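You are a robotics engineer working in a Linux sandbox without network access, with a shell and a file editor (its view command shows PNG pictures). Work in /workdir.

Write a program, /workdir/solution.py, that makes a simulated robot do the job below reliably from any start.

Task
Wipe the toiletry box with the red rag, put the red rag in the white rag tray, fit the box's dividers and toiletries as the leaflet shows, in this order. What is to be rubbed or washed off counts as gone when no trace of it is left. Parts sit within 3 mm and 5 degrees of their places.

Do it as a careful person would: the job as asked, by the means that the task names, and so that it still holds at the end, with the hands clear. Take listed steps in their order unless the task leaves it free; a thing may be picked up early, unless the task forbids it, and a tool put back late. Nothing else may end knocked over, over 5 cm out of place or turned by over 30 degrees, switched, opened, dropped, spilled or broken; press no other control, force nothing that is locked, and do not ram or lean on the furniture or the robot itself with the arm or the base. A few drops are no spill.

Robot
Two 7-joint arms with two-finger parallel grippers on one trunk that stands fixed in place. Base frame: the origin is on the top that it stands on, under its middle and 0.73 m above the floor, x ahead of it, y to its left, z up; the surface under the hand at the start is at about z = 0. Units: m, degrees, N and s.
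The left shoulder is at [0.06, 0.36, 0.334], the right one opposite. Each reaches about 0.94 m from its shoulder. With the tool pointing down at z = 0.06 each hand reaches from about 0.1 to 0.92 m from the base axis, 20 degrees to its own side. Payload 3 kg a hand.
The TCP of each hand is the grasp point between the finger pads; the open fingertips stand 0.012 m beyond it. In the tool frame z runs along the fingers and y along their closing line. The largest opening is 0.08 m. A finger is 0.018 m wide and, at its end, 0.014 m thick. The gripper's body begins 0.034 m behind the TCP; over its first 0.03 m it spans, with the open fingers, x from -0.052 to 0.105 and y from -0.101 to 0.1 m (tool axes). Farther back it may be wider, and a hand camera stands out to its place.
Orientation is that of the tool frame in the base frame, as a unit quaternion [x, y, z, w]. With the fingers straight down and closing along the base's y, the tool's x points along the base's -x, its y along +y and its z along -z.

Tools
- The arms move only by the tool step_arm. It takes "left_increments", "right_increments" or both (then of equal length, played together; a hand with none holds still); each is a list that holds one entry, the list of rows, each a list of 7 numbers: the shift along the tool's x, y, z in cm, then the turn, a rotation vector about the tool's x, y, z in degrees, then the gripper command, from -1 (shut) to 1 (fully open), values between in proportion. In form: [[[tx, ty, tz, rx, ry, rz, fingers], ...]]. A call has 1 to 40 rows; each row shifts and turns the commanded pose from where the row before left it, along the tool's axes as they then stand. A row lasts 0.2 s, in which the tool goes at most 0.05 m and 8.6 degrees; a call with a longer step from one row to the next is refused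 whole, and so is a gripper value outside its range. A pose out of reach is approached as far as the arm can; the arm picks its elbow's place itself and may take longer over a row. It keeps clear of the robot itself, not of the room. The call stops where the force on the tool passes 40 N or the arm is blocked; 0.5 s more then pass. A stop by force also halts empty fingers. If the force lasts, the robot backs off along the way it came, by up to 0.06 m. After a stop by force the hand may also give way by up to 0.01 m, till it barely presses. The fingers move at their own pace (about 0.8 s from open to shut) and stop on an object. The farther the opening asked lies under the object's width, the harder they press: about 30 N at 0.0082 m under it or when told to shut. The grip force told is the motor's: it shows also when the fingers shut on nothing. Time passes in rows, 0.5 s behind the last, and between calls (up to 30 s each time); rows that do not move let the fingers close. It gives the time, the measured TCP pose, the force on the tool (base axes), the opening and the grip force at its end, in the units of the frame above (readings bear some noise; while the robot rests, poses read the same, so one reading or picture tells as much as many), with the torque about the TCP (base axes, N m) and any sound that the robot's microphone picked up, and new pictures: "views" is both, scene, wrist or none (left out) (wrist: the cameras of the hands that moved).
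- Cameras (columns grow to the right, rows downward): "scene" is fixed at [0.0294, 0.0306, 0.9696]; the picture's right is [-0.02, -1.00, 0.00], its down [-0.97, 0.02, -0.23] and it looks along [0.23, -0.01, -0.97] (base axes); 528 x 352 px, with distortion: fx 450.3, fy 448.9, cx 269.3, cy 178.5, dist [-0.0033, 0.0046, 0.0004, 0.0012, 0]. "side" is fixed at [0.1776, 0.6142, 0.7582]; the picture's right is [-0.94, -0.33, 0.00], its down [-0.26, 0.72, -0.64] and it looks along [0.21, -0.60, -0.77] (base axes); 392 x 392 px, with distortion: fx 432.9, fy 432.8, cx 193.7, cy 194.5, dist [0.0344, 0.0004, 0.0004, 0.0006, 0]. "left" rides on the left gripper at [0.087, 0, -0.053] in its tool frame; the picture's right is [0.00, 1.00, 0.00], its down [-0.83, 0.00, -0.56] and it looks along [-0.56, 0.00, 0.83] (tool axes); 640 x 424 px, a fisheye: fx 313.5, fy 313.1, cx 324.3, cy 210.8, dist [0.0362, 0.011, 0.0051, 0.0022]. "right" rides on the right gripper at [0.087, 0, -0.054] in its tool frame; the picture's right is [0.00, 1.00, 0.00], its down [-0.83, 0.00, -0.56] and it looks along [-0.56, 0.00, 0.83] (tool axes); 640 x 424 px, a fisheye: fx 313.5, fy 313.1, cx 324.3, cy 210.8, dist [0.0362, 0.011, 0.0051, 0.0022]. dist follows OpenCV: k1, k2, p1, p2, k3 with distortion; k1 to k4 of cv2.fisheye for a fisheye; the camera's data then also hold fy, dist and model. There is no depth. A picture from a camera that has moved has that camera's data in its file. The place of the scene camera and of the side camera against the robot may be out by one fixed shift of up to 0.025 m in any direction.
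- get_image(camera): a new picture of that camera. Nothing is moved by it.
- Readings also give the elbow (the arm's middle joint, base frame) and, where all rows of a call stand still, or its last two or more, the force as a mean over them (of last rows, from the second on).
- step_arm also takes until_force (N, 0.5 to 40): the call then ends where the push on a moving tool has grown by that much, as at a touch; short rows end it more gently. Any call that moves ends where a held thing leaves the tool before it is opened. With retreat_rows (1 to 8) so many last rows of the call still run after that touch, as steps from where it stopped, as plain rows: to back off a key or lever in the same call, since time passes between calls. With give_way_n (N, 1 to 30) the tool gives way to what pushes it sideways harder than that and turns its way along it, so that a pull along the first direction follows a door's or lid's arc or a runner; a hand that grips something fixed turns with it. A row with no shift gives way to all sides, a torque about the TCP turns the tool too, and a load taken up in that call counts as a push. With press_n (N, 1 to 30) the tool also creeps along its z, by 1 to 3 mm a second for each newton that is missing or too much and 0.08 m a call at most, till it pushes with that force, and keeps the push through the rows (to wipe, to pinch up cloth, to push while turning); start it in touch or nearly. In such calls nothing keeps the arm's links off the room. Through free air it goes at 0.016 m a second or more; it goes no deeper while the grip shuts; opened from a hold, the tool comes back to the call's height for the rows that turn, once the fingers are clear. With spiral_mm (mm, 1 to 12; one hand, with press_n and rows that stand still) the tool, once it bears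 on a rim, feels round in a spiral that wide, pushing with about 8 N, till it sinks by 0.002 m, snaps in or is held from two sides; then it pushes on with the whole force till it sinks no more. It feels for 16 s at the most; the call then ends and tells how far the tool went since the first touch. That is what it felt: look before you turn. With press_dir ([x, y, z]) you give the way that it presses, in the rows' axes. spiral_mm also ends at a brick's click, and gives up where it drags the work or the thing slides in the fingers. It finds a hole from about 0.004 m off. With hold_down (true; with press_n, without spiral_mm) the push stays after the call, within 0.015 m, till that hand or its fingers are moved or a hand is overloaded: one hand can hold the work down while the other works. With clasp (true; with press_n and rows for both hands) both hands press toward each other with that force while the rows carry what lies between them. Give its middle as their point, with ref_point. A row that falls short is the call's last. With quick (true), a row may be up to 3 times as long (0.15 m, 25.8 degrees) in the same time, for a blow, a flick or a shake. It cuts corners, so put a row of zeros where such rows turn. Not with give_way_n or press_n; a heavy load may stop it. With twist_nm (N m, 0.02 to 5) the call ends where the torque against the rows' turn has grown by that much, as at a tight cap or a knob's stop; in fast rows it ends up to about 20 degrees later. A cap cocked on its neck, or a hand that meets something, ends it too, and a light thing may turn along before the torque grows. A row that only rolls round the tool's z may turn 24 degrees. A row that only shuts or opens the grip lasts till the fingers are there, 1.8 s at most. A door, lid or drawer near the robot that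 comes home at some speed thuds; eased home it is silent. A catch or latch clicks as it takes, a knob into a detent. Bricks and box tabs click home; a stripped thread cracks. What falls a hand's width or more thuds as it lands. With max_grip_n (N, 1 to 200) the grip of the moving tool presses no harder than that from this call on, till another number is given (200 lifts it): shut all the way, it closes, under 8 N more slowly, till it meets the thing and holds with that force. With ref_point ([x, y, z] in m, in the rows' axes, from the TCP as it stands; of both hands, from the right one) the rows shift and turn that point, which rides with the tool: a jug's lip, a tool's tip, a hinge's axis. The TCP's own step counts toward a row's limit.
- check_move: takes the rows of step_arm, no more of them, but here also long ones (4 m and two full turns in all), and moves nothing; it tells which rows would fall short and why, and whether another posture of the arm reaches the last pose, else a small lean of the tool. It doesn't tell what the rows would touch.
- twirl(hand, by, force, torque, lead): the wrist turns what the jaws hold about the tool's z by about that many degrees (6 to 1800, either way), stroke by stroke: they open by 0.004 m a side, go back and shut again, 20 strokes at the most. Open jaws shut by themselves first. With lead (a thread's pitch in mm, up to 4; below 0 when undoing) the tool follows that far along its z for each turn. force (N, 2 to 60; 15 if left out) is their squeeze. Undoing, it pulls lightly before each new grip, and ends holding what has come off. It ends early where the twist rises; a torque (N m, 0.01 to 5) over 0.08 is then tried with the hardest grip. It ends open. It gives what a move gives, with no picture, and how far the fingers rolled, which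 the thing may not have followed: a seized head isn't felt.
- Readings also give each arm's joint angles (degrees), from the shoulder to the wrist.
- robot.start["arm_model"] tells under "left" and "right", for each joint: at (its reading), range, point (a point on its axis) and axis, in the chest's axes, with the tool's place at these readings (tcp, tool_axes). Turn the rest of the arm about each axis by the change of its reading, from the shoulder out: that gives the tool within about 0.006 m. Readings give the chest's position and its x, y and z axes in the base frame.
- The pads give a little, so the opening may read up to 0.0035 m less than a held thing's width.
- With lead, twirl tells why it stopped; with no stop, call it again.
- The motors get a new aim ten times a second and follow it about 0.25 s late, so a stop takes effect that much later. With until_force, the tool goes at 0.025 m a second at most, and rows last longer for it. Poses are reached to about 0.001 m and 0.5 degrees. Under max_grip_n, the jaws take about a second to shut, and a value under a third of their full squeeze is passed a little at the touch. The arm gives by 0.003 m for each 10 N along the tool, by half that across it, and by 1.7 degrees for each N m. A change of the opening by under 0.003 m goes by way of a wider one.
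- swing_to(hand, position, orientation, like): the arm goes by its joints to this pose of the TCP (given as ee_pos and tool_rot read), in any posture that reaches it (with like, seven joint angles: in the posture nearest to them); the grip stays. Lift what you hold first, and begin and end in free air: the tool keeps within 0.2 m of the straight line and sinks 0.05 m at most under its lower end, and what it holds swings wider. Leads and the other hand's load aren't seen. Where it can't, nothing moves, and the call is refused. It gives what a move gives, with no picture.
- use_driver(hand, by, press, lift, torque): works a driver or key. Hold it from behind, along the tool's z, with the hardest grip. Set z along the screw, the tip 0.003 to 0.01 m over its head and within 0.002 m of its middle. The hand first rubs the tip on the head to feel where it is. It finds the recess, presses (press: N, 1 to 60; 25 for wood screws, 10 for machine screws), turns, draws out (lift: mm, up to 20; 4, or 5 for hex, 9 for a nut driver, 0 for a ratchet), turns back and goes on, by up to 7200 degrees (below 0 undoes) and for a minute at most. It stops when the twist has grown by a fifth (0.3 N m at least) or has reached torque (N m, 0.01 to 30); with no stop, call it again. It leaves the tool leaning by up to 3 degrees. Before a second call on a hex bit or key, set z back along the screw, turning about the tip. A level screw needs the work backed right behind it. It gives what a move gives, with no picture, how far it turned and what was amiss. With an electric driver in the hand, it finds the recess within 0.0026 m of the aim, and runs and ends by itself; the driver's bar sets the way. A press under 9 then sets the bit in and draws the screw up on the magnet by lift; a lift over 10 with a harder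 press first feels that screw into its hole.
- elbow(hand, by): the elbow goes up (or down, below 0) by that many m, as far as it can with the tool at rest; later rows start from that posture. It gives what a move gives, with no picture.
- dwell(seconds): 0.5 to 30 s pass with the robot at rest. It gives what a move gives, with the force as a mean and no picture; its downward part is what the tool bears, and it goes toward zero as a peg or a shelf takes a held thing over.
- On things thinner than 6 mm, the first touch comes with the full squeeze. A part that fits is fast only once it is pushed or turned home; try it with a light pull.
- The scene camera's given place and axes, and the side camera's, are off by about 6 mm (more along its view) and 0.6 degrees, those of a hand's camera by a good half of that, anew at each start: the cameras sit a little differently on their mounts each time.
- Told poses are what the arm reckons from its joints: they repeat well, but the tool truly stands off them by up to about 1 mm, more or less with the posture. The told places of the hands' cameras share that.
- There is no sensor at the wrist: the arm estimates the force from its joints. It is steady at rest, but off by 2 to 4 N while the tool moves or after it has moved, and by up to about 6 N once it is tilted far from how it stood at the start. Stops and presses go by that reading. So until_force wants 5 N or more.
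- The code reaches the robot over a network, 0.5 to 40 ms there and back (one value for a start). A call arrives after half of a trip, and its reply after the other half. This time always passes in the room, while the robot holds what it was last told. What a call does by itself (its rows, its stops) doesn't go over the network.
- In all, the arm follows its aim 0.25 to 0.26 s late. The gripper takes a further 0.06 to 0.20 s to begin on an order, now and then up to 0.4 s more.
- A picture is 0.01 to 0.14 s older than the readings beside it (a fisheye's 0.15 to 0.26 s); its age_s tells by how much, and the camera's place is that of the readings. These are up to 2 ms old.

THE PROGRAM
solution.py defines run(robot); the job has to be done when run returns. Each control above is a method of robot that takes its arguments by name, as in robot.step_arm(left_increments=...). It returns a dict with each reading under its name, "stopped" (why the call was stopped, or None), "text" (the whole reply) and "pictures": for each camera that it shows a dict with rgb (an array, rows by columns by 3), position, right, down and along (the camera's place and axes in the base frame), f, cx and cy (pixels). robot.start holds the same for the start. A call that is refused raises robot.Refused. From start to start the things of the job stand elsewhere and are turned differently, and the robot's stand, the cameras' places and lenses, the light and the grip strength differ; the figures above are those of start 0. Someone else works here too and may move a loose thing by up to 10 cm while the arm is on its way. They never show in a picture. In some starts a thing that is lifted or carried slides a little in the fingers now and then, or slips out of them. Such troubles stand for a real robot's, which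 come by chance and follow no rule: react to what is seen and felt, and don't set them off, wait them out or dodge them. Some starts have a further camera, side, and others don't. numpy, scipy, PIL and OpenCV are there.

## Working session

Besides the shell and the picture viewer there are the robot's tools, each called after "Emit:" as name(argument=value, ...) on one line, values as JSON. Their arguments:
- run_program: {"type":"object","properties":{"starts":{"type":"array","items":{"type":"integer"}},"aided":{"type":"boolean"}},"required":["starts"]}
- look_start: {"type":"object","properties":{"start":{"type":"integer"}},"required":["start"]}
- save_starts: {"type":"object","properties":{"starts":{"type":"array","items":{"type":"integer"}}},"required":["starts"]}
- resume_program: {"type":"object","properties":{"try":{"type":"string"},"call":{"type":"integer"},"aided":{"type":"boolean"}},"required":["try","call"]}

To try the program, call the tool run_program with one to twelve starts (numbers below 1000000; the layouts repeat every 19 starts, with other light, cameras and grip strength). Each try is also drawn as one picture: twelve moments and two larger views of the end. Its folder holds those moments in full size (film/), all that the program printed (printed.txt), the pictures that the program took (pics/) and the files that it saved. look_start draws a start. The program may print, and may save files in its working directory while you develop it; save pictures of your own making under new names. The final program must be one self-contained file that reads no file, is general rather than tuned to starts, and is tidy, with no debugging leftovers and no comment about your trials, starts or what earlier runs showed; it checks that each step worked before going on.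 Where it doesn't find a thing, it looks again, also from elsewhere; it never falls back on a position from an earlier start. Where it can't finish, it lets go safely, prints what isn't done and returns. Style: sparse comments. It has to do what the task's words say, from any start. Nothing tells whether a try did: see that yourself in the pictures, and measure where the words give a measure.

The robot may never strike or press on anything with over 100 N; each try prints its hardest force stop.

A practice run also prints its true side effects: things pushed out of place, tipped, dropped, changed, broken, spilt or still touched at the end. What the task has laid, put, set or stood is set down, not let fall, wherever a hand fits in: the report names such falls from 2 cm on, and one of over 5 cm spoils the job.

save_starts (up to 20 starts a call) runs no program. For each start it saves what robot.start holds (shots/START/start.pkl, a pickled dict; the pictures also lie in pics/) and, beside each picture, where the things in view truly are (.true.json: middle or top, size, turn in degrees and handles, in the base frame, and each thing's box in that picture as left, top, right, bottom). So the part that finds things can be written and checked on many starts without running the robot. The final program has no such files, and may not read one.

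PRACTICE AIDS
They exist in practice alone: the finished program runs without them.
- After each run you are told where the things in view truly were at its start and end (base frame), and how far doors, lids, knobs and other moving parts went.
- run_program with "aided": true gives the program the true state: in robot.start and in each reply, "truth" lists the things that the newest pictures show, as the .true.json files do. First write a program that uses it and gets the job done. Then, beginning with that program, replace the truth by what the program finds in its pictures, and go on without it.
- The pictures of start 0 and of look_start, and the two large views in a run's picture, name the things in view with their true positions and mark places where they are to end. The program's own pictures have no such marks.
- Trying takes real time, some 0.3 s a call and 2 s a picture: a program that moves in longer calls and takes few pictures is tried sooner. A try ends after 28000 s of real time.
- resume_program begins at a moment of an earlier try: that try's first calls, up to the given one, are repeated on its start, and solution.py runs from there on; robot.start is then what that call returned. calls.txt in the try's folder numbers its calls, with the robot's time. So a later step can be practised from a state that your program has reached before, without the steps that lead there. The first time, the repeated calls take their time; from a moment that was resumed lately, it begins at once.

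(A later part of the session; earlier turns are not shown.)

Emit:
run_program(starts=[1,3,5,2,4,8], aided=true)

```text
start 1: the program ran to its end; ended at 248 s after 130 calls; force stops 0; side effects: none; picture: runs/019_start1/film.png
truly, at the start (base frame, m): red rag middle [0.255, 0.312, 0.017], its own corners [[0.19, 0.368, 0.001], [0.195, 0.32, 0.001], [0.314, 0.228, 0.001], [0.308, 0.384, 0.016]], 43% lying open; toiletry box middle [0.203, 0.1, 0.04], turned 11.0 degrees; white rag tray top [0.385, 0.315, 0.004], turned -90.0 degrees; short divider middle [0.197, -0.045, 0.03], turned -9.0 degrees; short divider middle [0.191, -0.084, 0.03], turned -9.0 degrees; long divider middle [0.185, -0.124, 0.03], turned -9.0 degrees; toner bottle middle [0.357, -0.242, 0.069], turned -148.0 degrees; lotion bottle middle [0.43, -0.174, 0.055], turned -163.0 degrees; balm pot middle [0.061, -0.218, 0.034], turned 136.0 degrees; light switch rocker middle [0.685, 0.4, 0.463], turned to 7.0 degrees (shut -7.0, open 7.0); white rag tray middle [0.385, 0.315, 0.013], turned -90.0 degrees; toiletry leaflet middle [0.571, 0.152, 0.133], turned -90.0 degrees; ring peg middle [0.385, -0.32, 0.028], turned -90.0 degrees; ring peg middle [0.385, -0.36, 0.028], turned -90.0 degrees; ring peg middle [0.385, -0.4, 0.028], turned -90.0 degrees
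truly, at the end (base frame, m): red rag middle [0.36, 0.319, 0.024], its own corners [[0.361, 0.377, 0.006], [0.336, 0.306, 0.005], [0.354, 0.255, 0.005], [0.425, 0.314, 0.007]], 31% lying open; toiletry box middle [0.203, 0.1, 0.04], turned 11.0 degrees; white rag tray top [0.385, 0.315, 0.004], turned -90.0 degrees; short divider middle [0.197, -0.045, 0.03], turned -9.0 degrees; short divider middle [0.191, -0.084, 0.03], turned -9.0 degrees; long divider middle [0.185, -0.124, 0.03], turned -9.0 degrees; toner bottle middle [0.357, -0.242, 0.069], turned -148.0 degrees; lotion bottle middle [0.43, -0.174, 0.055], turned -163.0 degrees; balm pot middle [0.061, -0.218, 0.034], turned 136.0 degrees; low wall middle [0.24, -0.53, 0.049], turned 0.0 degrees; drawer knob middle [0.385, -0.56, 0.028], turned 90.0 degrees; light switch rocker middle [0.685, 0.4, 0.463], turned to 7.0 degrees (shut -7.0, open 7.0); drawer knob middle [0.385, -0.513, 0.028], turned 90.0 degrees; low wall middle [0.24, -0.49, 0.049], turned 0.0 degrees; low wall middle [0.24, -0.45, 0.049], turned 0.0 degrees; upper divider middle [0.24, -0.41, 0.068], turned 0.0 degrees
truly, parts that move: light switch rocker turns from -7 (shut) to 7 (open) degrees: 7 at the start, 7 to 7 on the way, 7 at the end
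Trying again: the rag is not wholly in its tray
Trying again: the rag is out of reach
Trying again: the rag is out of reach
Trying again: the rag is out of reach
Trying again: the rag is out of reach
Trying again: the rag is out of reach
Stopped: too many tries. Not done: put the rag in its tray; fit the first short divider; fit the second short divider; fit the long divider; fit the balm pot; fit the lotion bottle; fit the toner bottle

start 3: the program ran to its end; ended at 200 s after 87 calls; force stops 0; side effects: none; picture: runs/019_start3/film.png
truly, at the start (base frame, m): red rag middle [0.305, 0.262, 0.016], its own corners [[0.239, 0.319, 0.001], [0.245, 0.27, 0.001], [0.367, 0.179, 0.001], [0.367, 0.322, 0.003]], 42% lying open; toiletry box middle [0.268, 0.056, 0.04], turned -92.0 degrees; white rag tray top [0.441, 0.318, 0.004], turned -87.0 degrees; short divider middle [0.356, -0.178, 0.03], turned 1.0 degrees; short divider middle [0.356, -0.218, 0.03], turned 1.0 degrees; long divider middle [0.357, -0.258, 0.03], turned 1.0 degrees; toner bottle middle [0.374, -0.097, 0.069], turned 11.0 degrees; lotion bottle middle [0.214, -0.315, 0.055], turned -128.0 degrees; balm pot middle [0.251, -0.111, 0.034], turned 14.0 degrees; toiletry leaflet middle [0.629, 0.03, 0.133], turned -90.0 degrees; white rag tray middle [0.441, 0.318, 0.013], turned -87.0 degrees; divider holder middle [0.356, -0.218, 0.01], turned 1.0 degrees; ring peg middle [0.435, -0.37, 0.028], turned -90.0 degrees; ring peg middle [0.435, -0.41, 0.028], turned -90.0 degrees; tall side middle [0.29, -0.38, 0.081], turned 0.0 degrees
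truly, at the end (base frame, m): red rag middle [0.427, 0.311, 0.02], its own corners [[0.438, 0.306, 0.01], [0.442, 0.284, 0.006], [0.47, 0.339, 0.006], [0.436, 0.378, 0.005]], 30% lying open; toiletry box middle [0.268, 0.056, 0.04], turned -92.0 degrees; white rag tray top [0.441, 0.318, 0.004], turned -87.0 degrees; short divider middle [0.356, -0.178, 0.03], turned 1.0 degrees; short divider middle [0.356, -0.218, 0.03], turned 1.0 degrees; long divider middle [0.357, -0.258, 0.03], turned 1.0 degrees; toner bottle middle [0.374, -0.097, 0.069], turned 11.0 degrees; lotion bottle middle [0.214, -0.315, 0.055], turned -128.0 degrees; balm pot middle [0.251, -0.111, 0.034], turned 14.0 degrees; white rag tray middle [0.441, 0.318, 0.013], turned -87.0 degrees; toiletry leaflet middle [0.629, 0.03, 0.133], turned -90.0 degrees; address label middle [0.28, 0.7, 0.075], turned -90.0 degrees; label feeder middle [0.306, 0.7, 0.038], turned -90.0 degrees
KeyError(slice(None, 260, None))

start 5: the program ran to its end; ended at 293 s after 149 calls; force stops 0; side effects: none; picture: runs/019_start5/film.png
truly, at the start (base frame, m): red rag middle [0.305, 0.362, 0.017], its own corners [[0.24, 0.418, 0.001], [0.245, 0.37, 0.001], [0.364, 0.278, 0.001], [0.358, 0.434, 0.016]], 43% lying open; toiletry box middle [0.366, 0.135, 0.04], turned 21.0 degrees; white rag tray top [0.435, 0.365, 0.004], turned -90.0 degrees; short divider middle [0.358, -0.051, 0.03], turned -1.0 degrees; short divider middle [0.357, -0.091, 0.03], turned -1.0 degrees; long divider middle [0.356, -0.131, 0.03], turned -1.0 degrees; toner bottle middle [0.48, -0.026, 0.069], turned -172.0 degrees; lotion bottle middle [0.474, -0.203, 0.055], turned 100.0 degrees; balm pot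 middle [0.263, -0.19, 0.034], turned -92.0 degrees; toiletry leaflet middle [0.629, 0.13, 0.133], turned -90.0 degrees; white rag tray middle [0.435, 0.365, 0.013], turned -90.0 degrees; divider holder middle [0.357, -0.091, 0.01], turned -1.0 degrees; ring peg middle [0.435, -0.27, 0.028], turned -90.0 degrees; ring peg middle [0.435, -0.31, 0.028], turned -90.0 degrees; tall side middle [0.29, -0.28, 0.081], turned 0.0 degrees; ring peg middle [0.435, -0.35, 0.028], turned -90.0 degrees
truly, at the end (base frame, m): red rag middle [0.438, 0.345, 0.02], its own corners [[0.446, 0.319, 0.006], [0.459, 0.32, 0.007], [0.466, 0.394, 0.009], [0.425, 0.417, 0.005]], 26% lying open; toiletry box middle [0.365, 0.134, 0.04], turned 21.0 degrees; white rag tray top [0.435, 0.365, 0.004], turned -90.0 degrees; short divider middle [0.397, 0.147, 0.028], turned -69.0 degrees; short divider middle [0.288, 0.261, 0.022], turned -129.0 degrees; long divider middle [0.357, -0.132, 0.03], turned -1.0 degrees; toner bottle middle [0.48, -0.026, 0.069], turned -172.0 degrees; lotion bottle middle [0.474, -0.203, 0.055], turned 100.0 degrees; balm pot middle [0.263, -0.19, 0.034], turned -92.0 degrees; white rag tray middle [0.435, 0.365, 0.013], turned -90.0 degrees; divider holder middle [0.357, -0.092, 0.01], turned -1.0 degrees; toiletry leaflet middle [0.629, 0.13, 0.133], turned -90.0 degrees
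AttributeError("'NoneType' object has no attribute 'position'")

start 2: the program ran to its end; ended at 468 s after 224 calls; force stops 0; side effects: none; picture: runs/019_start2/film.png
truly, at the start (base frame, m): red rag middle [0.306, 0.261, 0.017], its own corners [[0.24, 0.317, 0.001], [0.245, 0.27, 0.001], [0.367, 0.178, 0.001], [0.36, 0.331, 0.01]], 42% lying open; toiletry box middle [0.248, 0.027, 0.04], turned -167.0 degrees; white rag tray top [0.438, 0.26, 0.004], turned -90.0 degrees; short divider middle [0.329, -0.151, 0.03], turned -10.0 degrees; short divider middle [0.322, -0.19, 0.03], turned -10.0 degrees; long divider middle [0.315, -0.23, 0.03], turned -10.0 degrees; toner bottle middle [0.471, -0.172, 0.069], turned 147.0 degrees; lotion bottle middle [0.539, -0.286, 0.055], turned -116.0 degrees; balm pot middle [0.33, -0.317, 0.034], turned -3.0 degrees; toiletry leaflet middle [0.629, 0.03, 0.133], turned -90.0 degrees; ring peg middle [0.435, -0.37, 0.028], turned -90.0 degrees; tall side middle [0.29, -0.38, 0.081], turned 0.0 degrees; divider holder middle [0.322, -0.19, 0.01], turned -10.0 degrees; ring peg middle [0.435, -0.41, 0.028], turned -90.0 degrees; white rag tray middle [0.438, 0.26, 0.013], turned -90.0 degrees; tall side middle [0.29, -0.42, 0.081], turned 0.0 degrees
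truly, at the end (base frame, m): red rag middle [0.454, 0.244, 0.022], its own corners [[0.423, 0.229, 0.032], [0.493, 0.238, 0.005], [0.492, 0.312, 0.005], [0.4, 0.258, 0.005]], 27% lying open; toiletry box middle [0.244, 0.023, 0.04], turned -166.0 degrees; white rag tray top [0.438, 0.26, 0.004], turned -90.0 degrees; short divider middle [0.21, 0.014, 0.028], turned 104.0 degrees; short divider middle [0.277, 0.031, 0.028], turned 104.0 degrees; long divider middle [0.315, -0.228, 0.03], turned -10.0 degrees; toner bottle middle [0.471, -0.172, 0.069], turned 147.0 degrees; lotion bottle middle [0.539, -0.286, 0.055], turned -116.0 degrees; balm pot middle [0.33, -0.317, 0.034], turned -3.0 degrees; divider holder middle [0.322, -0.189, 0.01], turned -10.0 degrees; white rag tray middle [0.438, 0.26, 0.013], turned -90.0 degrees; low wall middle [0.29, -0.58, 0.049], turned 0.0 degrees; low wall middle [0.29, -0.54, 0.049], turned 0.0 degrees; upper divider middle [0.29, -0.46, 0.068], turned 0.0 degrees; low wall middle [0.29, -0.5, 0.049], turned 0.0 degrees; tall side middle [0.29, -0.42, 0.081], turned 0.0 degrees
KeyError(slice(None, 260, None))

start 4: the program ran to its end; ended at 140 s after 63 calls; force stops 0; side effects: red rag is still touched; picture: runs/019_start4/film.png
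truly, at the start (base frame, m): red rag middle [0.306, 0.362, 0.016], its own corners [[0.238, 0.418, 0.001], [0.245, 0.37, 0.001], [0.366, 0.278, 0.001], [0.37, 0.42, 0.002]], 42% lying open; toiletry box middle [0.205, 0.142, 0.04], turned -21.0 degrees; white rag tray top [0.44, 0.357, 0.004], turned -92.0 degrees; short divider middle [0.234, -0.012, 0.03], turned 4.0 degrees; short divider middle [0.237, -0.052, 0.03], turned 4.0 degrees; long divider middle [0.24, -0.092, 0.03], turned 4.0 degrees; toner bottle middle [0.187, -0.229, 0.069], turned 48.0 degrees; lotion bottle middle [0.396, -0.194, 0.055], turned 121.0 degrees; balm pot middle [0.419, 0.057, 0.034], turned -70.0 degrees; toiletry leaflet middle [0.629, 0.131, 0.133], turned -90.0 degrees; white rag tray middle [0.44, 0.357, 0.013], turned -92.0 degrees
truly, at the end (base frame, m): red rag middle [0.345, -0.58, 0.327], its own corners [[0.352, -0.551, 0.27], [0.379, -0.551, 0.26], [0.286, -0.543, 0.303], [0.291, -0.583, 0.305]], 17% lying open; toiletry box middle [0.156, 0.132, 0.04], turned -21.0 degrees; white rag tray top [0.44, 0.357, 0.004], turned -92.0 degrees; short divider middle [0.234, -0.012, 0.03], turned 4.0 degrees; short divider middle [0.237, -0.052, 0.03], turned 4.0 degrees; long divider middle [0.24, -0.092, 0.03], turned 4.0 degrees; toner bottle middle [0.187, -0.229, 0.069], turned 48.0 degrees; lotion bottle middle [0.396, -0.194, 0.055], turned 121.0 degrees; balm pot middle [0.419, 0.057, 0.034], turned -70.0 degrees; low wall middle [0.29, -0.48, 0.049], turned 0.0 degrees; low wall middle [0.29, -0.44, 0.049], turned 0.0 degrees; drawer knob middle [0.435, -0.51, 0.028], turned 90.0 degrees; drawer knob middle [0.435, -0.463, 0.028], turned 90.0 degrees; low wall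 middle [0.29, -0.4, 0.049], turned 0.0 degrees; cubby base middle [0.382, -0.68, 0.009], turned -90.0 degrees; upper divider middle [0.29, -0.36, 0.068], turned 0.0 degrees
Trying again: no room for wiping
Trying again: no room for wiping
Trying again: no room for wiping
Trying again: no room for wiping
Trying again: no room for wiping
Trying again: no room for wiping
Stopped: too many tries. Not done: wipe the box; put the rag in its tray; fit the first short divider; fit the second short divider; fit the long divider; fit the balm pot; fit the lotion bottle; fit the toner bottle

start 8: the program ran to its end; ended at 224 s after 107 calls; force stops 0; side effects: none; picture: runs/019_start8/film.png
truly, at the start (base frame, m): red rag middle [0.305, 0.262, 0.017], its own corners [[0.24, 0.318, 0.001], [0.245, 0.27, 0.001], [0.364, 0.178, 0.001], [0.358, 0.334, 0.016]], 43% lying open; toiletry box middle [0.308, -0.008, 0.04], turned 180.0 degrees; white rag tray top [0.435, 0.265, 0.004], turned -90.0 degrees; short divider middle [0.346, -0.138, 0.03], turned 10.0 degrees; short divider middle [0.352, -0.177, 0.03], turned 10.0 degrees; long divider middle [0.359, -0.217, 0.03], turned 10.0 degrees; toner bottle middle [0.153, -0.164, 0.069], turned 39.0 degrees; lotion bottle middle [0.162, -0.245, 0.055], turned -120.0 degrees; balm pot middle [0.272, -0.311, 0.034], turned -77.0 degrees; ring peg middle [0.435, -0.37, 0.028], turned -90.0 degrees; toiletry leaflet middle [0.626, 0.003, 0.133], turned -89.0 degrees; ring peg middle [0.435, -0.41, 0.028], turned -90.0 degrees; divider holder middle [0.352, -0.177, 0.01], turned 10.0 degrees; white rag tray middle [0.435, 0.265, 0.013], turned -90.0 degrees; ring peg middle [0.435, -0.45, 0.028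], turned -90.0 degrees; tall side middle [0.29, -0.38, 0.081], turned 0.0 degrees
truly, at the end (base frame, m): red rag middle [0.434, 0.247, 0.021], its own corners [[0.396, 0.259, 0.007], [0.457, 0.214, 0.005], [0.454, 0.316, 0.005], [0.404, 0.283, 0.005]], 27% lying open; toiletry box middle [0.308, -0.008, 0.04], turned 180.0 degrees; white rag tray top [0.435, 0.265, 0.004], turned -90.0 degrees; short divider middle [0.346, -0.138, 0.03], turned 10.0 degrees; short divider middle [0.352, -0.177, 0.03], turned 10.0 degrees; long divider middle [0.359, -0.217, 0.03], turned 10.0 degrees; toner bottle middle [0.153, -0.164, 0.069], turned 39.0 degrees; lotion bottle middle [0.162, -0.245, 0.055], turned -120.0 degrees; balm pot middle [0.272, -0.311, 0.034], turned -77.0 degrees; low wall middle [0.29, -0.58, 0.049], turned 0.0 degrees; low wall middle [0.29, -0.54, 0.049], turned 0.0 degrees; upper divider middle [0.29, -0.46, 0.068], turned 0.0 degrees; low wall middle [0.29, -0.5, 0.049], turned 0.0 degrees; tall side middle [0.29, -0.42, 0.081], turned 0.0 degrees; drawer knob middle [0.435, -0.563, 0.028], turned 90.0 degrees; drawer knob middle [0.435, -0.61, 0.028], turned 90.0 degrees
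Trying again: the rag is not wholly in its tray
Trying again: the rag is out of reach
Trying again: the rag is out of reach
Trying again: the rag is out of reach
Trying again: the rag is out of reach
Trying again: the rag is out of reach
Stopped: too many tries. Not done: put the rag in its tray; fit the first short divider; fit the second short divider; fit the long divider; fit the balm pot; fit the lotion bottle; fit the toner bottle
```

```bash
cd /workdir; ls; wc -l src/*.py; cat src/a_head.py src/b_arm.py
```

```text
data.py
dbg.py
dust.py
ex1_body.py
ex2_body.py
ex3_body.py
ex4_body.py
ex5_body.py
ex6_body.py
ex7_body.py
exp_a.py
exp_b.py
exp_c.py
exp_collect.py
exp_dbg.py
exp_div.py
exp_post.py
explib.py
fitgeo.py
floor.py
mont.py
off.py
off2.py
off3.py
pics
prep.py
rep.py
runs
shots
showlog.py
solution.py
src
start0
sub.py
t1.py
t_sol.py
test_vis.py
tune.py
v
vis0.py
vis1.py
   61 src/a_head.py
  129 src/b_arm.py
   65 src/c_space.py
  119 src/d_shot.py
  253 src/e_things.py
  154 src/f_find.py
  153 src/g_scene.py
  149 src/h_hands.py
   69 src/i_watch.py
  137 src/j_wipe.py
  320 src/k_fit.py
   38 src/l_run.py
 1647 total
"""Wipe the toiletry box, put the rag in its tray, then fit the dividers and the toiletries.

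Lengths are in metres and angles in degrees. A hand pose is (x, y, z, yaw, pitch, roll):
at zero angles the fingers point down and the hand camera is on the robot's side.
"""
from collections import namedtuple
from contextlib import suppress
from functools import partial
from itertools import combinations, groupby

import cv2
import numpy as np
from scipy import ndimage
from scipy.spatial.transform import Rotation

X, Y, Z = np.eye(3)
CAMERA = np.array([0.087, 0.0, -0.053])
CAMERA_PITCH = 34.0


class Failure(Exception):
    pass


def wrap(angle, period=360.0):
    return (angle + period / 2) % period - period / 2


def unit(v):
    return v / np.maximum(np.linalg.norm(v, axis=-1, keepdims=True), 1e-12)


def turn(yaw):
    c, s = np.cos(np.radians(yaw)), np.sin(np.radians(yaw))
    return np.array([[c, -s, 0], [s, c, 0], [0, 0, 1]])


def heading(v):
    return np.degrees(np.arctan2(v[..., 1], v[..., 0]))


def axes(pose):
    return Rotation.from_euler('ZYX', np.asarray(pose)[..., 3:], degrees=True).as_matrix() * [-1, 1, -1]


def pose_at(point, yaw, pitch=0.0, roll=0.0):
    return np.array([*point, yaw, pitch, roll], float)


def shifted(pose, by):
    return np.concatenate([pose[..., :3] + by, pose[..., 3:]], -1)


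def between(way, step, angle):
    """Poses along the waypoints, the first one left out."""
    poses = []
    for a, b in zip(way, way[1:]):
        n = max(1, np.linalg.norm(b[:3] - a[:3]) / step, np.linalg.norm(b[3:] - a[3:]) / angle)
        poses += list(np.linspace(a, b, int(np.ceil(n)) + 1)[1:])
    return np.array(poses)


class Arm:
    def __init__(self, robot, side):
        self.robot, self.side, self.state = robot, side, robot.start
        self.model = {k: np.array(v, float) for k, v in robot.start['arm_model'][side].items()}
        self.chest = np.array(robot.start['chest position'])
        self.shoulder = self.model['point'][0] + self.chest
        self.sign = 1 if side == 'left' else -1
        self.opening, self.load = 0.08, None
        self.mount = np.zeros(6)
        self.table_colour = np.array([90.0, 100, 92])
        self.angles = np.zeros(3)
        self.resync()

    def read(self, name):
        return np.array(self.state[f'{self.side}_{name}'], float)

    @property
    def position(self):
        return self.read('ee_pos')

    @property
    def rotation(self):
        return Rotation.from_quat(self.read('tool_rot')).as_matrix()

    @property
    def width(self):
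        return float(self.read('gripper_width'))

    @property
    def pose(self):
        return np.concatenate([self.position, self.angles])

    def resync(self):
        angles = Rotation.from_matrix(self.rotation * [-1, 1, -1]).as_euler('ZYX', degrees=True)
        self.angles = self.angles + wrap(angles - self.angles)

    def azimuth(self, points):
        return heading(np.asarray(points)[..., :2] - self.shoulder[:2])

    def unwound(self, poses):
        """The same poses with the yaw counted within the wrist's range."""
        poses = np.array(poses, float)
        middle = self.azimuth(poses) - 45 * self.sign
        poses[..., 3] = middle + wrap(poses[..., 3] - middle)
        return poses

    def joints(self, poses):
        """Joint angles with the elbow up, and their least distance from a limit."""
        poses, m = np.atleast_2d(poses), self.model
        goal, want = poses[:, :3] - self.chest, axes(poses)
        azimuth = self.azimuth(poses[:, :3] - 0.2 * want[:, :, 2])
        q = np.tile([0.0, 0, 0, 135, 0, 55, 0], (len(poses), 1))
        q[:, 0], q[:, 6] = -self.sign * azimuth, self.sign * (poses[:, 3] - azimuth)
        free = [0, 1, 3, 4, 5, 6]
        for _ in range(18):
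            rot, shift, lines = np.tile(np.eye(3), (len(q), 1, 1)), np.zeros((len(q), 3)), []
            for axis, point, angle in zip(unit(m['axis']), m['point'], (q - m['at']).T):
                lines.append((rot @ axis, rot @ point + shift))
                rot = rot @ Rotation.from_rotvec(np.radians(angle)[:, None] * axis).as_matrix()
                shift = lines[-1][1] - rot @ point
            tcp = rot @ m['tcp'] + shift
            twist = Rotation.from_matrix(want @ (rot @ m['tool_axes'].T).transpose(0, 2, 1)).as_rotvec()
            error = np.hstack([goal - tcp, 0.3 * twist])
            jac = np.stack([np.hstack([np.cross(a, tcp - p), 0.3 * a]) for a, p in lines], -1)[:, :, free]
            normal = jac.transpose(0, 2, 1) @ jac + 2e-4 * np.eye(6)
            change = np.degrees(np.linalg.solve(normal, jac.transpose(0, 2, 1) @ error[..., None])[..., 0])
            q[:, free] += change / np.maximum(1, abs(change).max(1, keepdims=True) / 25)
        low, high = m['range'].T + [[10, 0, 0, 35, 50, 36, 10], [-10, 0, 0, 0, -50, 0, -10]]
        forearm = np.linspace(lines[3][1], lines[5][1], 8)
        from_post = np.linalg.norm(forearm[..., :2] + [0.018, 0], axis=-1).min(0)
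        margin = np.minimum(np.minimum(q - low, high - q).min(1), (from_post - 0.105) * 300)
        return q, np.where(np.linalg.norm(error, axis=1) < 0.003, margin, -90)

    def rows(self, poses):
        p, rot, rows = self.position, self.rotation, []
        for pose, new in zip(poses, axes(poses)):
            twist = Rotation.from_matrix(rot.T @ new).as_rotvec(degrees=True)
            rows.append([*(100 * rot.T @ (pose[:3] - p)), *twist, self.opening / 0.04 - 1])
            p, rot = pose[:3], new
        return np.array(rows).tolist()

    def can_follow(self, way):
        poses = between([self.pose, *way], 0.12, 30.0)
        try:
            reply = self.robot.check_move(**{f'{self.side}_increments': [self.rows(poses)]})
        except self.robot.Refused:
            return False
        return f'{self.side} hand would fall short' not in reply

    def play(self, rows, **options):
        for i in range(0, len(rows), 40):
            self.state = self.robot.step_arm(**{f'{self.side}_increments': [rows[i:i + 40]]}, **options)
            if self.state['stopped']:
                break
        return self.state['stopped']

    def rest(self, count, **options):
        return self.play([[0, 0, 0, 0, 0, 0, self.opening / 0.04 - 1]] * count, **options)

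    def move(self, *way, step=0.04, rest=0, **options):
        """Goes through the poses and returns why it stopped early, if it did."""
        poses = between([self.pose, *way], step, 7.0)
        stopped = self.play(self.rows(np.vstack([poses] + [poses[-1:]] * rest)), **options)
        self.angles = poses[-1, 3:].copy()
        if np.degrees(Rotation.from_matrix(self.rotation.T @ axes(poses[-1])).magnitude()) > 1.4:
            self.resync()
            self.angles = self.unwound(self.pose)[3:] if stopped else self.angles
        return stopped

    def settle(self, pose, within=0.0006):
        for _ in range(3):
            twist = np.degrees(Rotation.from_matrix(self.rotation.T @ axes(pose)).magnitude())
            if np.linalg.norm(self.position - pose[:3]) < within and twist < 500 * within:
                break
            self.move(pose, step=0.01)

    def set_fingers(self, opening):
        self.opening = float(np.clip(opening, 0, 0.08))
        self.rest(2)

    def lift_elbow(self):
        try:
            self.state = self.robot.swing_to(hand=self.side, position=self.position.tolist(),
                                             orientation=self.read('tool_rot').tolist(),
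                                             like=self.joints(self.pose)[0][0].tolist())
        except self.robot.Refused:
            pass
```

```bash
cd /workdir; cat src/c_space.py src/d_shot.py src/e_things.py
```

```text
def shell(low, high, pitch):
    """Points on the faces of a block."""
    lines = [np.linspace(a, b, int(np.ceil((b - a) / pitch)) + 1) for a, b in zip(low, high)]
    grid = np.stack(np.meshgrid(*lines), -1).reshape(-1, len(low))
    return grid[(np.isclose(grid, low) | np.isclose(grid, high)).any(1)]


def tube(radius, low, high, pitch):
    around = np.linspace(0, 2 * np.pi, int(2 * np.pi * radius / pitch) + 1, endpoint=False)
    a, z = np.meshgrid(around, np.linspace(low, high, int((high - low) / pitch) + 2))
    return np.stack([radius * np.cos(a), radius * np.sin(a), z], -1).reshape(-1, 3)


HAND_BODY = np.vstack([
    shell([-0.022, -0.104, -0.06], [0.022, 0.104, -0.035], 0.015),
    shell([-0.031, -0.104, -0.11], [0.031, 0.104, -0.06], 0.025),
    shell([-0.053, -0.019, -0.083], [-0.029, 0.019, -0.046], 0.015),
    shell([0.075, -0.018, -0.09], [0.113, 0.018, -0.049], 0.015),
    shell([0.03, -0.015, -0.097], [0.075, 0.015, -0.066], 0.016),
    shell([-0.03, -0.095, -0.155], [0.03, 0.095, -0.13], 0.04),
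    tube(0.05, -0.16, -0.11, 0.03),
    tube(0.065, -0.3, -0.19, 0.045),
])


def finger_points(opening):
    w = opening / 2
    finger = np.vstack([shell([-0.009, w, -0.008], [0.009, w + 0.014, 0.012], 0.007),
                        shell([-0.01, w + 0.004, -0.022], [0.01, w + 0.021, -0.009], 0.01),
                        shell([-0.011, w + 0.004, -0.035], [0.011, w + 0.026, -0.023], 0.012)])
    return np.vstack([finger, finger * [1, -1, 1]])


def carried(poses, points):
    poses = np.atleast_2d(poses)
    return poses[:, None, :3] + points @ axes(poses).transpose(0, 2, 1)


def prism(centre, yaw, half_x, half_y, top, radius=0.0):
    return centre[0], centre[1], yaw, half_x, half_y, top, radius


def distance(points, prisms, most=0.04):
    """Signed distance from each point to the nearest of some upright prisms, up to a limit."""
    flat = points.reshape(-1, 3)
    best = np.full(len(flat), float(most))
    for x, y, yaw, half_x, half_y, top, radius in prisms:
        bound = abs(turn(yaw)[:2, :2]) @ [half_x, half_y] + radius + most
        near = np.flatnonzero((flat[:, 2] < top + most) & (abs(flat[:, 0] - x) < bound[0])
                              & (abs(flat[:, 1] - y) < bound[1]))
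        local = abs((flat[near, :2] - [x, y]) @ turn(yaw)[:2, :2])
        a, b, up = local[:, 0] - half_x, local[:, 1] - half_y, flat[near, 2] - top
        side = np.hypot(np.maximum(a, 0), np.maximum(b, 0)) + np.minimum(np.maximum(a, b), 0) - radius
        gap = np.hypot(np.maximum(side, 0), np.maximum(up, 0)) + np.minimum(np.maximum(side, up), 0)
        best[near] = np.minimum(best[near], gap)
    return best.reshape(points.shape[:-1])


# The wall behind the table, the trunk and the feet of the arms.
FIXTURES = [prism([1.178, 0], 0, 0.5, 2, 2), prism([0, 0], 0, 0, 0, 0.035, 0.053),
            prism([-0.01, 0], 0, 0.075, 0.031, 0.098), prism([-0.018, 0], 0, 0, 0, 2, 0.018),
            *(prism([0.02, y], 0, 0.04, 0, top, radius) for y in (-0.36, 0.36)
              for top, radius in ((0.1, 0.076), (0.42, 0.066))),
            *(prism([0, y], 0, 0.09, 0.097, 0.03) for y in (-0.36, 0.36))]

def ramp(value, low, high):
    return np.clip((value - low) / (high - low), 0, 1)


# Mixes of red, green and blue in which a thing stands out bright; 'any' is for edges of either sense.
CHANNELS = {'grey': [0.45, 0.4, 0.15], 'any': [0.4, 0.35, 0.25], 'white': [0.2, 0, 0.8], 'orange': [1, 0, -1],
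            'green': [-1, 2, -1], 'pink': [0.8, -2, 1.2]}

# From 0 to 1, given log(red / green), log(blue / green) and the brightness against the table's.
LIKENESS = {
    'table': lambda r, b, v: (abs(r + b + 0.19) < 0.09) & (abs(r - b + 0.02) < 0.13) & (v > 0.25),
    'plywood': lambda r, b, v: ramp(v, 0.75, 1.4) * ramp(r - b, 0.12, 0.22) * ramp(r - b, 0.6, 0.45),
    'white': lambda r, b, v: ramp(v, 0.7, 1.2) * ramp(np.hypot(r, b), 0.12, 0.07),
    'orange': lambda r, b, v: ramp(r - b, 0.38, 0.6) * ramp(b, -0.1, -0.2) * ramp(v, 0.3, 0.5),
    'green': lambda r, b, v: ramp(r + b, -0.3, -0.5) * ramp(r, -0.1, -0.2),
    'pink': lambda r, b, v: ramp(b, 0.03, 0.08) * ramp(r, 0.03, 0.08) * ramp(r - b, 0.3, 0.2),
    'red': lambda r, b, v: ramp(r, 0.07, 0.12) * ramp(abs(b + 0.035) - 0.1 * r, 0.065, 0.035) * ramp(v, 0.25, 0.4),
}


class Shot:
    """A hand camera's picture, white-balanced on the table."""

    def __init__(self, picture, arm):
        self.arm, self.pose, self.channels = arm, arm.pose, {}
        self.lens = picture['dist']
        self.focal = np.array([picture['f'], picture['fy']])
        self.centre = np.array([picture['cx'], picture['cy']])
        self.told_origin = np.array(picture['position'], float)
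        frame = np.array([picture['right'], picture['down'], picture['along']]).T
        self.told_frame = Rotation.from_matrix(frame).as_matrix()
        self.place()
        self.tcp, self.tool = arm.position, arm.rotation
        self.size = np.array(picture['rgb'].shape[1::-1])
        self.open = self.unblocked(arm.width)
        self.balance(picture['rgb'].astype(np.float32))

    def place(self, nudge=np.zeros(6)):
        mount = self.arm.mount
        self.origin = self.told_origin + self.told_frame @ mount[:3] + nudge[:3]
        self.frame = (Rotation.from_rotvec(nudge[3:]).as_matrix() @ self.told_frame
                      @ Rotation.from_rotvec(mount[3:]).as_matrix())

    def bend(self, angle):
        k, a2 = self.lens, angle * angle
        return 1 + a2 * (k[0] + a2 * (k[1] + a2 * (k[2] + a2 * k[3])))

    def project(self, points):
        local = (points - self.origin) @ self.frame
        radius = np.hypot(local[..., 0], local[..., 1]) + 1e-12
        angle = np.arctan2(radius, local[..., 2])
        return local[..., :2] * (angle * self.bend(angle) / radius)[..., None] * self.focal + self.centre

    def rays(self, pixels):
        flat = (pixels - self.centre) / self.focal
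        angle = radius = np.linalg.norm(flat, axis=-1, keepdims=True) + 1e-12
        for _ in range(8):
            angle = radius / self.bend(angle)
        return np.concatenate([flat / radius * np.sin(angle), np.cos(angle)], -1) @ self.frame.T

    def on_level(self, pixels, height):
        rays = self.rays(pixels)
        return self.origin + rays * ((height - self.origin[2]) / np.minimum(rays[..., 2], -1e-3))[..., None]

    def pick(self, image, pixels, mode=cv2.INTER_LINEAR):
        flat = np.clip(pixels.reshape(-1, 2), -99, 2000).astype(np.float32)
        padded = np.vstack([flat, np.zeros((-len(flat) % 1024, 2), np.float32)]).reshape(-1, 1024, 2)
        values = cv2.remap(np.asarray(image, np.float32), padded, None, mode)
        return values.reshape(-1, *image.shape[2:])[:len(flat)].reshape(*pixels.shape[:-1], *image.shape[2:])

    def sample(self, image, points):
        return self.pick(image, self.project(points))

    def sees(self, points):
        return self.sample(self.open, points) > 0.99

    def outline(self, points, grow=0):
        mask = np.zeros(self.size[::-1], np.uint8)
        hull = cv2.convexHull(np.int32(np.clip(self.project(points), -3000, 3000)))
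        cv2.fillConvexPoly(mask, hull, 1)
        if grow:
            cv2.polylines(mask, [hull], True, 1, 2 * grow)
        return mask > 0

    def unblocked(self, width):
        free = np.zeros(self.size[::-1], bool)
        free[3:-3, 3:-3] = True
        fingers = finger_points(width)
        for side in (fingers[fingers[:, 1] > 0], fingers[fingers[:, 1] < 0]):
            for part in (side[side[:, 2] > -0.015], side[side[:, 2] < -0.007]):
                free &= ~self.outline(self.tcp + part @ self.tool.T, 7)
        columns, rows = np.meshgrid(np.arange(self.size[0]), np.arange(self.size[1]))
        u, v = (columns - self.centre[0]) / self.focal[0], (rows - self.centre[1]) / self.focal[1]
        return free & (v < 0.6 - 0.17 * u * u) & (np.hypot(u, v) < 1.14)

    def balance(self, rgb):
        smooth = cv2.GaussianBlur(rgb, (0, 0), 1.2) + 4
        pixels = np.stack(np.meshgrid(np.arange(0, self.size[0], 4), np.arange(0, self.size[1], 4)), -1).reshape(-1, 2)
        ground = self.on_level(pixels, 0)
        colours = smooth[pixels[:, 1], pixels[:, 0]]
        tint = np.log(colours[:, ::2] / colours[:, 1:2])
        table = (self.open[pixels[:, 1], pixels[:, 0]] & (abs(ground[:, 0] - 0.25) < 0.3) & (abs(ground[:, 1]) < 0.6)
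                 & (tint.sum(1) < -0.11) & (tint.min(1) > -0.3) & (tint.max(1) < 0.05) & (colours[:, 1] > 35))
        if table.sum() > 200:
            self.arm.table_colour = np.median(colours[table], 0)
        gain = np.float32([90, 100, 92] / self.arm.table_colour)
        self.rgb, smooth = rgb * gain, smooth * gain
        self.light = smooth[..., 1] / 100
        self.red, self.blue = np.log(smooth[..., 0] / smooth[..., 1]), np.log(smooth[..., 2] / smooth[..., 1])

    def channel(self, name):
        if name not in self.channels:
            self.channels[name] = cv2.GaussianBlur(self.rgb @ np.float32(CHANNELS[name]), (0, 0), 0.6)
        return self.channels[name]

    def likeness(self, name):
        return np.float32(LIKENESS[name](self.red, self.blue, self.light))


def line(a, b, count):
    return np.array(a, float) + np.outer((np.arange(count) + 0.5) / count, np.subtract(b, a))


def ring(radius, count=24):
    a = np.linspace(0, 2 * np.pi, count, endpoint=False)
    return radius * np.stack([np.cos(a), np.sin(a), 0 * a], -1)


def frame_of(half_x, half_y, pitch=0.003):
    return shell([-half_x, -half_y], [half_x, half_y], pitch)


def edge(a, b, inward, count, channel='grey'):
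    """Samples of a straight edge: points, tangents, ways to the bright side, channel."""
    return line(a, b, count), np.tile(unit(np.subtract(b, a)), (count, 1)), np.tile(inward, (count, 1)), channel


def cylinder_outline(eye, radius, low, high, channel, ends=(True, True)):
    out = ring(1, 36)
    facing = out @ eye > radius
    edges = []
    for wanted, height, arc in zip(ends, (low, high), (facing == (eye[2] > low), facing != (eye[2] > high))):
        if wanted:
            edges.append((out[arc] * radius + Z * height, np.cross(Z, out[arc]), -out[arc], channel))
    away = np.hypot(*eye[:2])
    if away > 2 * radius:
        for side in (-1, 1):
            n = turn(side * np.degrees(np.arccos(radius / away))) @ [*eye[:2] / away, 0]
            edges.append(edge(n * radius + Z * low, n * radius + Z * high, -n, int((high - low) / 0.0025), channel))
    return edges


class Grip(namedtuple('Grip', 'twist pitch height offset width merit')):
    def pose(self, position, yaw):
        return pose_at(position + turn(yaw + self.twist) @ [-self.offset, 0, self.height], yaw + self.twist, self.pitch)


class Thing:
    """A rigid thing with its origin under its middle.

    Blocks are (low corner, high corner); holds are (twist, height, offset toward the camera, width, merit).
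    """
    PITCH_COST = 0.08
    is_round = False
    foot = drop = 0.0
    # How far it may come to hang lower if it slides in the fingers.
    SAG = 0.035
    yaws = [0]
    least_score = 0.5
    symmetry = 15

    def __init__(self, name):
        self.name, self.position, self.rotation = name, None, np.eye(3)

    def put(self, position, yaw=0.0):
        self.position, self.rotation = np.array(position, float), turn(yaw)

    @property
    def yaw(self):
        return heading(self.rotation[:, 0])

    def world(self, points):
        return self.position + np.asarray(points) @ self.rotation.T

    def local(self, points):
        return (points - self.position) @ self.rotation

    def surface(self):
        if self.is_round:
            return np.vstack([tube(high[0], low[2], high[2], 0.01) for low, high in self.blocks])
        return np.vstack([shell(low, high, 0.01) for low, high in self.blocks])

    def prisms(self):
        if self.rotation[2, 2] < 0.98:
            points = self.world(self.surface())
            centre, (a, b), yaw = cv2.minAreaRect(np.float32(points[:, :2]))
            return [prism(centre, yaw, a / 2, b / 2, points[:, 2].max())]
        parts = []
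        for low, high in np.array(self.blocks):
            half, top = (high - low) / 2, self.position[2] + high[2]
            size = (0, 0, top, half[0]) if self.is_round else (half[0], half[1], top)
            parts.append(prism(self.world((low + high) / 2), self.yaw, *size))
        return parts

    def grips(self):
        own = [prism([0, 0], 0, *((0, 0, high[2], high[0]) if self.is_round else high)) for _, high in self.blocks]
        grips = [Grip(twist, pitch, height, offset, width, merit - self.PITCH_COST * abs(pitch - 8))
                 for twist, height, offset, width, merit in self.holds for pitch in (0, 10, -10, 20, -20, 32, 44)]
        return [g for g in grips if distance(carried(g.pose(0 * Z, 0), HAND_BODY), own).min() > 0.0015]

    def hides(self, points, eye):
        blocks, start = np.array(self.blocks), self.local(points)[:, None]
        ray = self.local(eye) - start
        ray = np.where(abs(ray) < 1e-9, 1e-9, ray)
        a, b = (blocks[:, 0] + 2e-4 - start) / ray, (blocks[:, 1] - 2e-4 - start) / ray
        enter, leave = np.minimum(a, b).max(-1), np.maximum(a, b).min(-1)
        return ((enter < leave) & (leave > 0) & (enter < 1)).any(1)


def column(half, low, high):
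    return [-half, -half, low], [half, half, high]


class Box(Thing):
    """x runs along the box and +y points at its tall wall."""
    L, W, INNER_L, INNER_W, SLOT_END = 0.115, 0.075, 0.103, 0.063, 0.066
    FLOOR, RIM, TALL, SLOT_X, SLOT_HALF = 0.006, 0.05, 0.08, 0.03435, 0.0036
    blocks = [([-L, -W, 0], [L, -INNER_W, RIM]), ([-L, INNER_W, 0], [L, W, RIM]), ([-L, SLOT_END, 0], [L, W, TALL]),
              ([-L, -W, 0], [-INNER_L, W, RIM]), ([INNER_L, -W, 0], [L, W, RIM])]
    yaws = range(0, 360, 3)
    symmetry = 360
    least_score = 0.35

    def pattern(self):
        low_rim = frame_of(0.109, 0.069)
        beside = np.vstack([frame_of(0.123, 0.083), frame_of(0.095, 0.055)])
        return [('plywood', self.RIM, low_rim[low_rim[:, 1] < 0.055], 0.7),
                ('plywood', self.RIM, beside[beside[:, 1] < 0.04], -0.6),
                ('plywood', self.TALL, line([-0.113, 0.0705], [0.113, 0.0705], 70), 0.3),
                ('plywood', self.TALL, line([-0.113, 0.083], [0.113, 0.083], 70), -0.2)]

    def edges(self, eye, fine):
        L, W, l, w, wall, rim, tall = self.L, self.W, self.INNER_L, self.INNER_W, self.SLOT_END, self.RIM, self.TALL
        floor, slot, half = self.FLOOR, self.SLOT_X, self.SLOT_HALF
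        edges = [edge([-L, -W, rim], [L, -W, rim], Y, 36), edge([-L, W, tall], [L, W, tall], -Y, 30),
                 edge([-L, wall, tall], [L, wall, tall], Y, 30)]
        edges += [edge([s * L, -W, rim], [s * L, w, rim], -s * X, 24) for s in (-1, 1)]
        for a, b in ((0.003 - l, -slot - 0.006), (0.006 - slot, slot - 0.006), (slot + 0.006, l - 0.003)):
            edges.append(edge([a, -w, rim], [b, -w, rim], -Y, 8))
            if fine:
                edges.append(edge([a, wall, rim], [b, wall, rim], -Y, 6))
                edges += [edge([a, s * w, floor], [b, s * w, floor], -s * Y, 4) for s in (-1, 1)]
        for s, t in ((-1, -1), (-1, 1), (1, -1), (1, 1)):
            edges.append(edge([s * l, t * 0.006, rim], [s * l, t * 0.06, rim], s * X, 8))
            if fine:
                edges.append(edge([s * l, t * 0.007, floor], [s * l, t * 0.06, floor], -s * X, 4))
                if t * (eye[1] - t * half) > -0.004:
                    edges.append(edge([s * l, t * half, floor + 0.004], [s * l, t * half, rim - 0.003], t * Y, 5))
                for u in (-1, 1):
                    x = t * slot + u * half
                    if u * (eye[0] - x) > -0.004:
                        edges.append(edge([x, s * w, floor + 0.004], [x, s * w, rim - 0.003], u * X, 5))
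        return edges


class Divider(Thing):
    HEIGHT, HALF = 0.044, 0.003
    foot = 0.008
    yaws = range(0, 180, 3)
    least_score = 0.3
    symmetry = 180
    width, height = 2 * HALF, HEIGHT
    PITCH_COST, SAG = 0.3, 0.07
    holds = [(0, height, offset, 0.006, merit - 400 * abs(offset))
             for height, merit in ((0.032, 0), (0.038, -6), (0.042, -15)) for offset in (0, 0.014, -0.014, 0.03, -0.03)]

    def __init__(self, name, length):
        super().__init__(name)
        self.reach, self.is_short = length / 2, length < 0.17
        self.drop = 0.0 if self.is_short else 0.005
        self.blocks = [([-self.reach, -self.HALF, 0], [self.reach, self.HALF, self.HEIGHT])]

    def pattern(self):
        def strip(a, b, y=0.0):
            return line([a, y], [b, y], int((b - a) / 0.002))

        top, r = self.foot + self.HEIGHT, self.reach
        return [('plywood', top, strip(-r, r), 0.6),
                ('plywood', top, np.vstack([strip(-r, 0.02 - r), strip(r - 0.02, r)]), 0.4),
                ('plywood', top, np.vstack([strip(-r, r, 0.01), strip(-r, r, -0.01)]), -0.7),
                ('plywood', top, np.vstack([strip(-r - 0.025, -r - 0.004), strip(r + 0.004, r + 0.025)]), -0.8)]

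    def edges(self, eye, fine):
        r, h, top = self.reach, self.HALF, self.HEIGHT
        # From close by, the hand's shadow can make it darker than what lies behind it.
        close = eye[2] < top + 0.14
        sense, edges = 'any' if close else 'grey', []
        for s in (-1, 1):
            edges += [edge([s * 0.006, t * h, top], [s * (r - 0.002), t * h, top], -t * Y, 16, sense) for t in (-1, 1)]
            edges.append(edge([s * r, -h / 2, top], [s * r, h / 2, top], -s * X, 4, sense))
            if self.is_short and (close or fine) and s * eye[0] > -0.02:
                edges.append(edge([s * 0.0036, -h / 2, top], [s * 0.0036, h / 2, top], s * X, 3))
            if close and s * eye[0] > r + 0.008 and abs(eye[1]) < h:
                edges += [edge([s * r, t * h, 0.002], [s * r, t * h, top - 0.002], -t * Y, 6, sense) for t in (-1, 1)]
                edges.append(edge([s * r, -h / 2, 0], [s * r, h / 2, 0], Z, 4, sense))
        return edges


class Balm(Thing):
    is_round, width, height = True, 0.046, 0.068
    blocks = [column(0.023, 0, 0.068)]
    holds = [(0, 0.0605, 0, 0.046, 0), (0, 0.064, 0, 0.046, -1.5)]

    def pattern(self):
        disc = np.vstack([ring(0.018), ring(0.01, 12)])
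        return [('orange', 0.068, disc, 0.6), ('orange', 0.048, disc, 0.4), ('orange', 0.068, ring(0.031), -0.5)]

    def edges(self, eye, fine):
        return (cylinder_outline(eye, 0.0227, 0.054, 0.0665, 'orange', (False, True))
                + cylinder_outline(eye, 0.0221, 0.0438, 0.047, 'orange', (True, False)))


class Lotion(Thing):
    is_round, width, height = True, 0.038, 0.11
    blocks = [column(0.019, 0, 0.086), column(0.011, 0.086, 0.11)]
    holds = [(0, 0.078, 0, 0.038, 0), (0, 0.081, 0, 0.038, -1.5), (0, 0.104, 0, 0.022, -12)]

    def pattern(self):
        return [('green', 0.074, ring(0.0155), 0.65), ('white', 0.11, ring(0.006, 12), 0.35),
                ('green', 0.074, ring(0.03), -0.3)]

    def edges(self, eye, fine):
        return (cylinder_outline(eye, 0.0107, 0.0915, 0.109, 'white')
                + cylinder_outline(eye, 0.0185, 0.059, 0.08, 'green'))


class Toner(Thing):
    width, height = 0.035, 0.138
    blocks = [column(0.0175, 0, 0.1045), column(0.0105, 0.1045, 0.118), column(0.0077, 0.118, 0.138)]
    holds = [(0, 0.088, -0.003, 0.035, 0), (0, 0.1055, 0, 0.035, -5),
             *((twist, 0.1195, 0, 0.021, -10) for twist in range(0, 90, 15))]
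    yaws = range(0, 90, 15)
    symmetry = 90

    def pattern(self):
        return [('pink', 0.1, frame_of(0.014, 0.014), 0.45), ('pink', 0.06, frame_of(0.015, 0.015), 0.3),
                ('white', 0.136, ring(0.004, 8), 0.25), ('pink', 0.1, frame_of(0.023, 0.023), -0.3)]

    def edges(self, eye, fine):
        half, top = 0.0171, 0.102
        edges = cylinder_outline(eye, 0.0072, 0.125, 0.1375, 'white', (False, True))
        for n in ring(1, 4):
            t = np.cross(Z, n)
            if (n @ eye > half) != (eye[2] > top):
                edges.append(edge(n * half - t * 0.013 + Z * top, n * half + t * 0.013 + Z * top, -n, 10, 'pink'))
            if (n @ eye > half) != (t @ eye > half):
                corner = (n + t) * 0.01635
                edges.append(edge(corner + Z * 0.045, corner + Z * 0.098, -unit(n + t), 10, 'pink'))
        return edges


class Tray(Thing):
    blocks = [([-0.09, -0.07, 0], [0.09, 0.07, 0.025])]
    yaws = range(0, 180, 3)
    symmetry = 180
    least_score = 0.6

    def pattern(self):
        return [('white', 0.022, frame_of(0.083, 0.063), 0.4), ('white', 0.01, frame_of(0.05, 0.035), 0.3),
                ('white', 0.022, frame_of(0.098, 0.078), -0.3), ('table', 0.022, frame_of(0.098, 0.078), 0.3)]
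```

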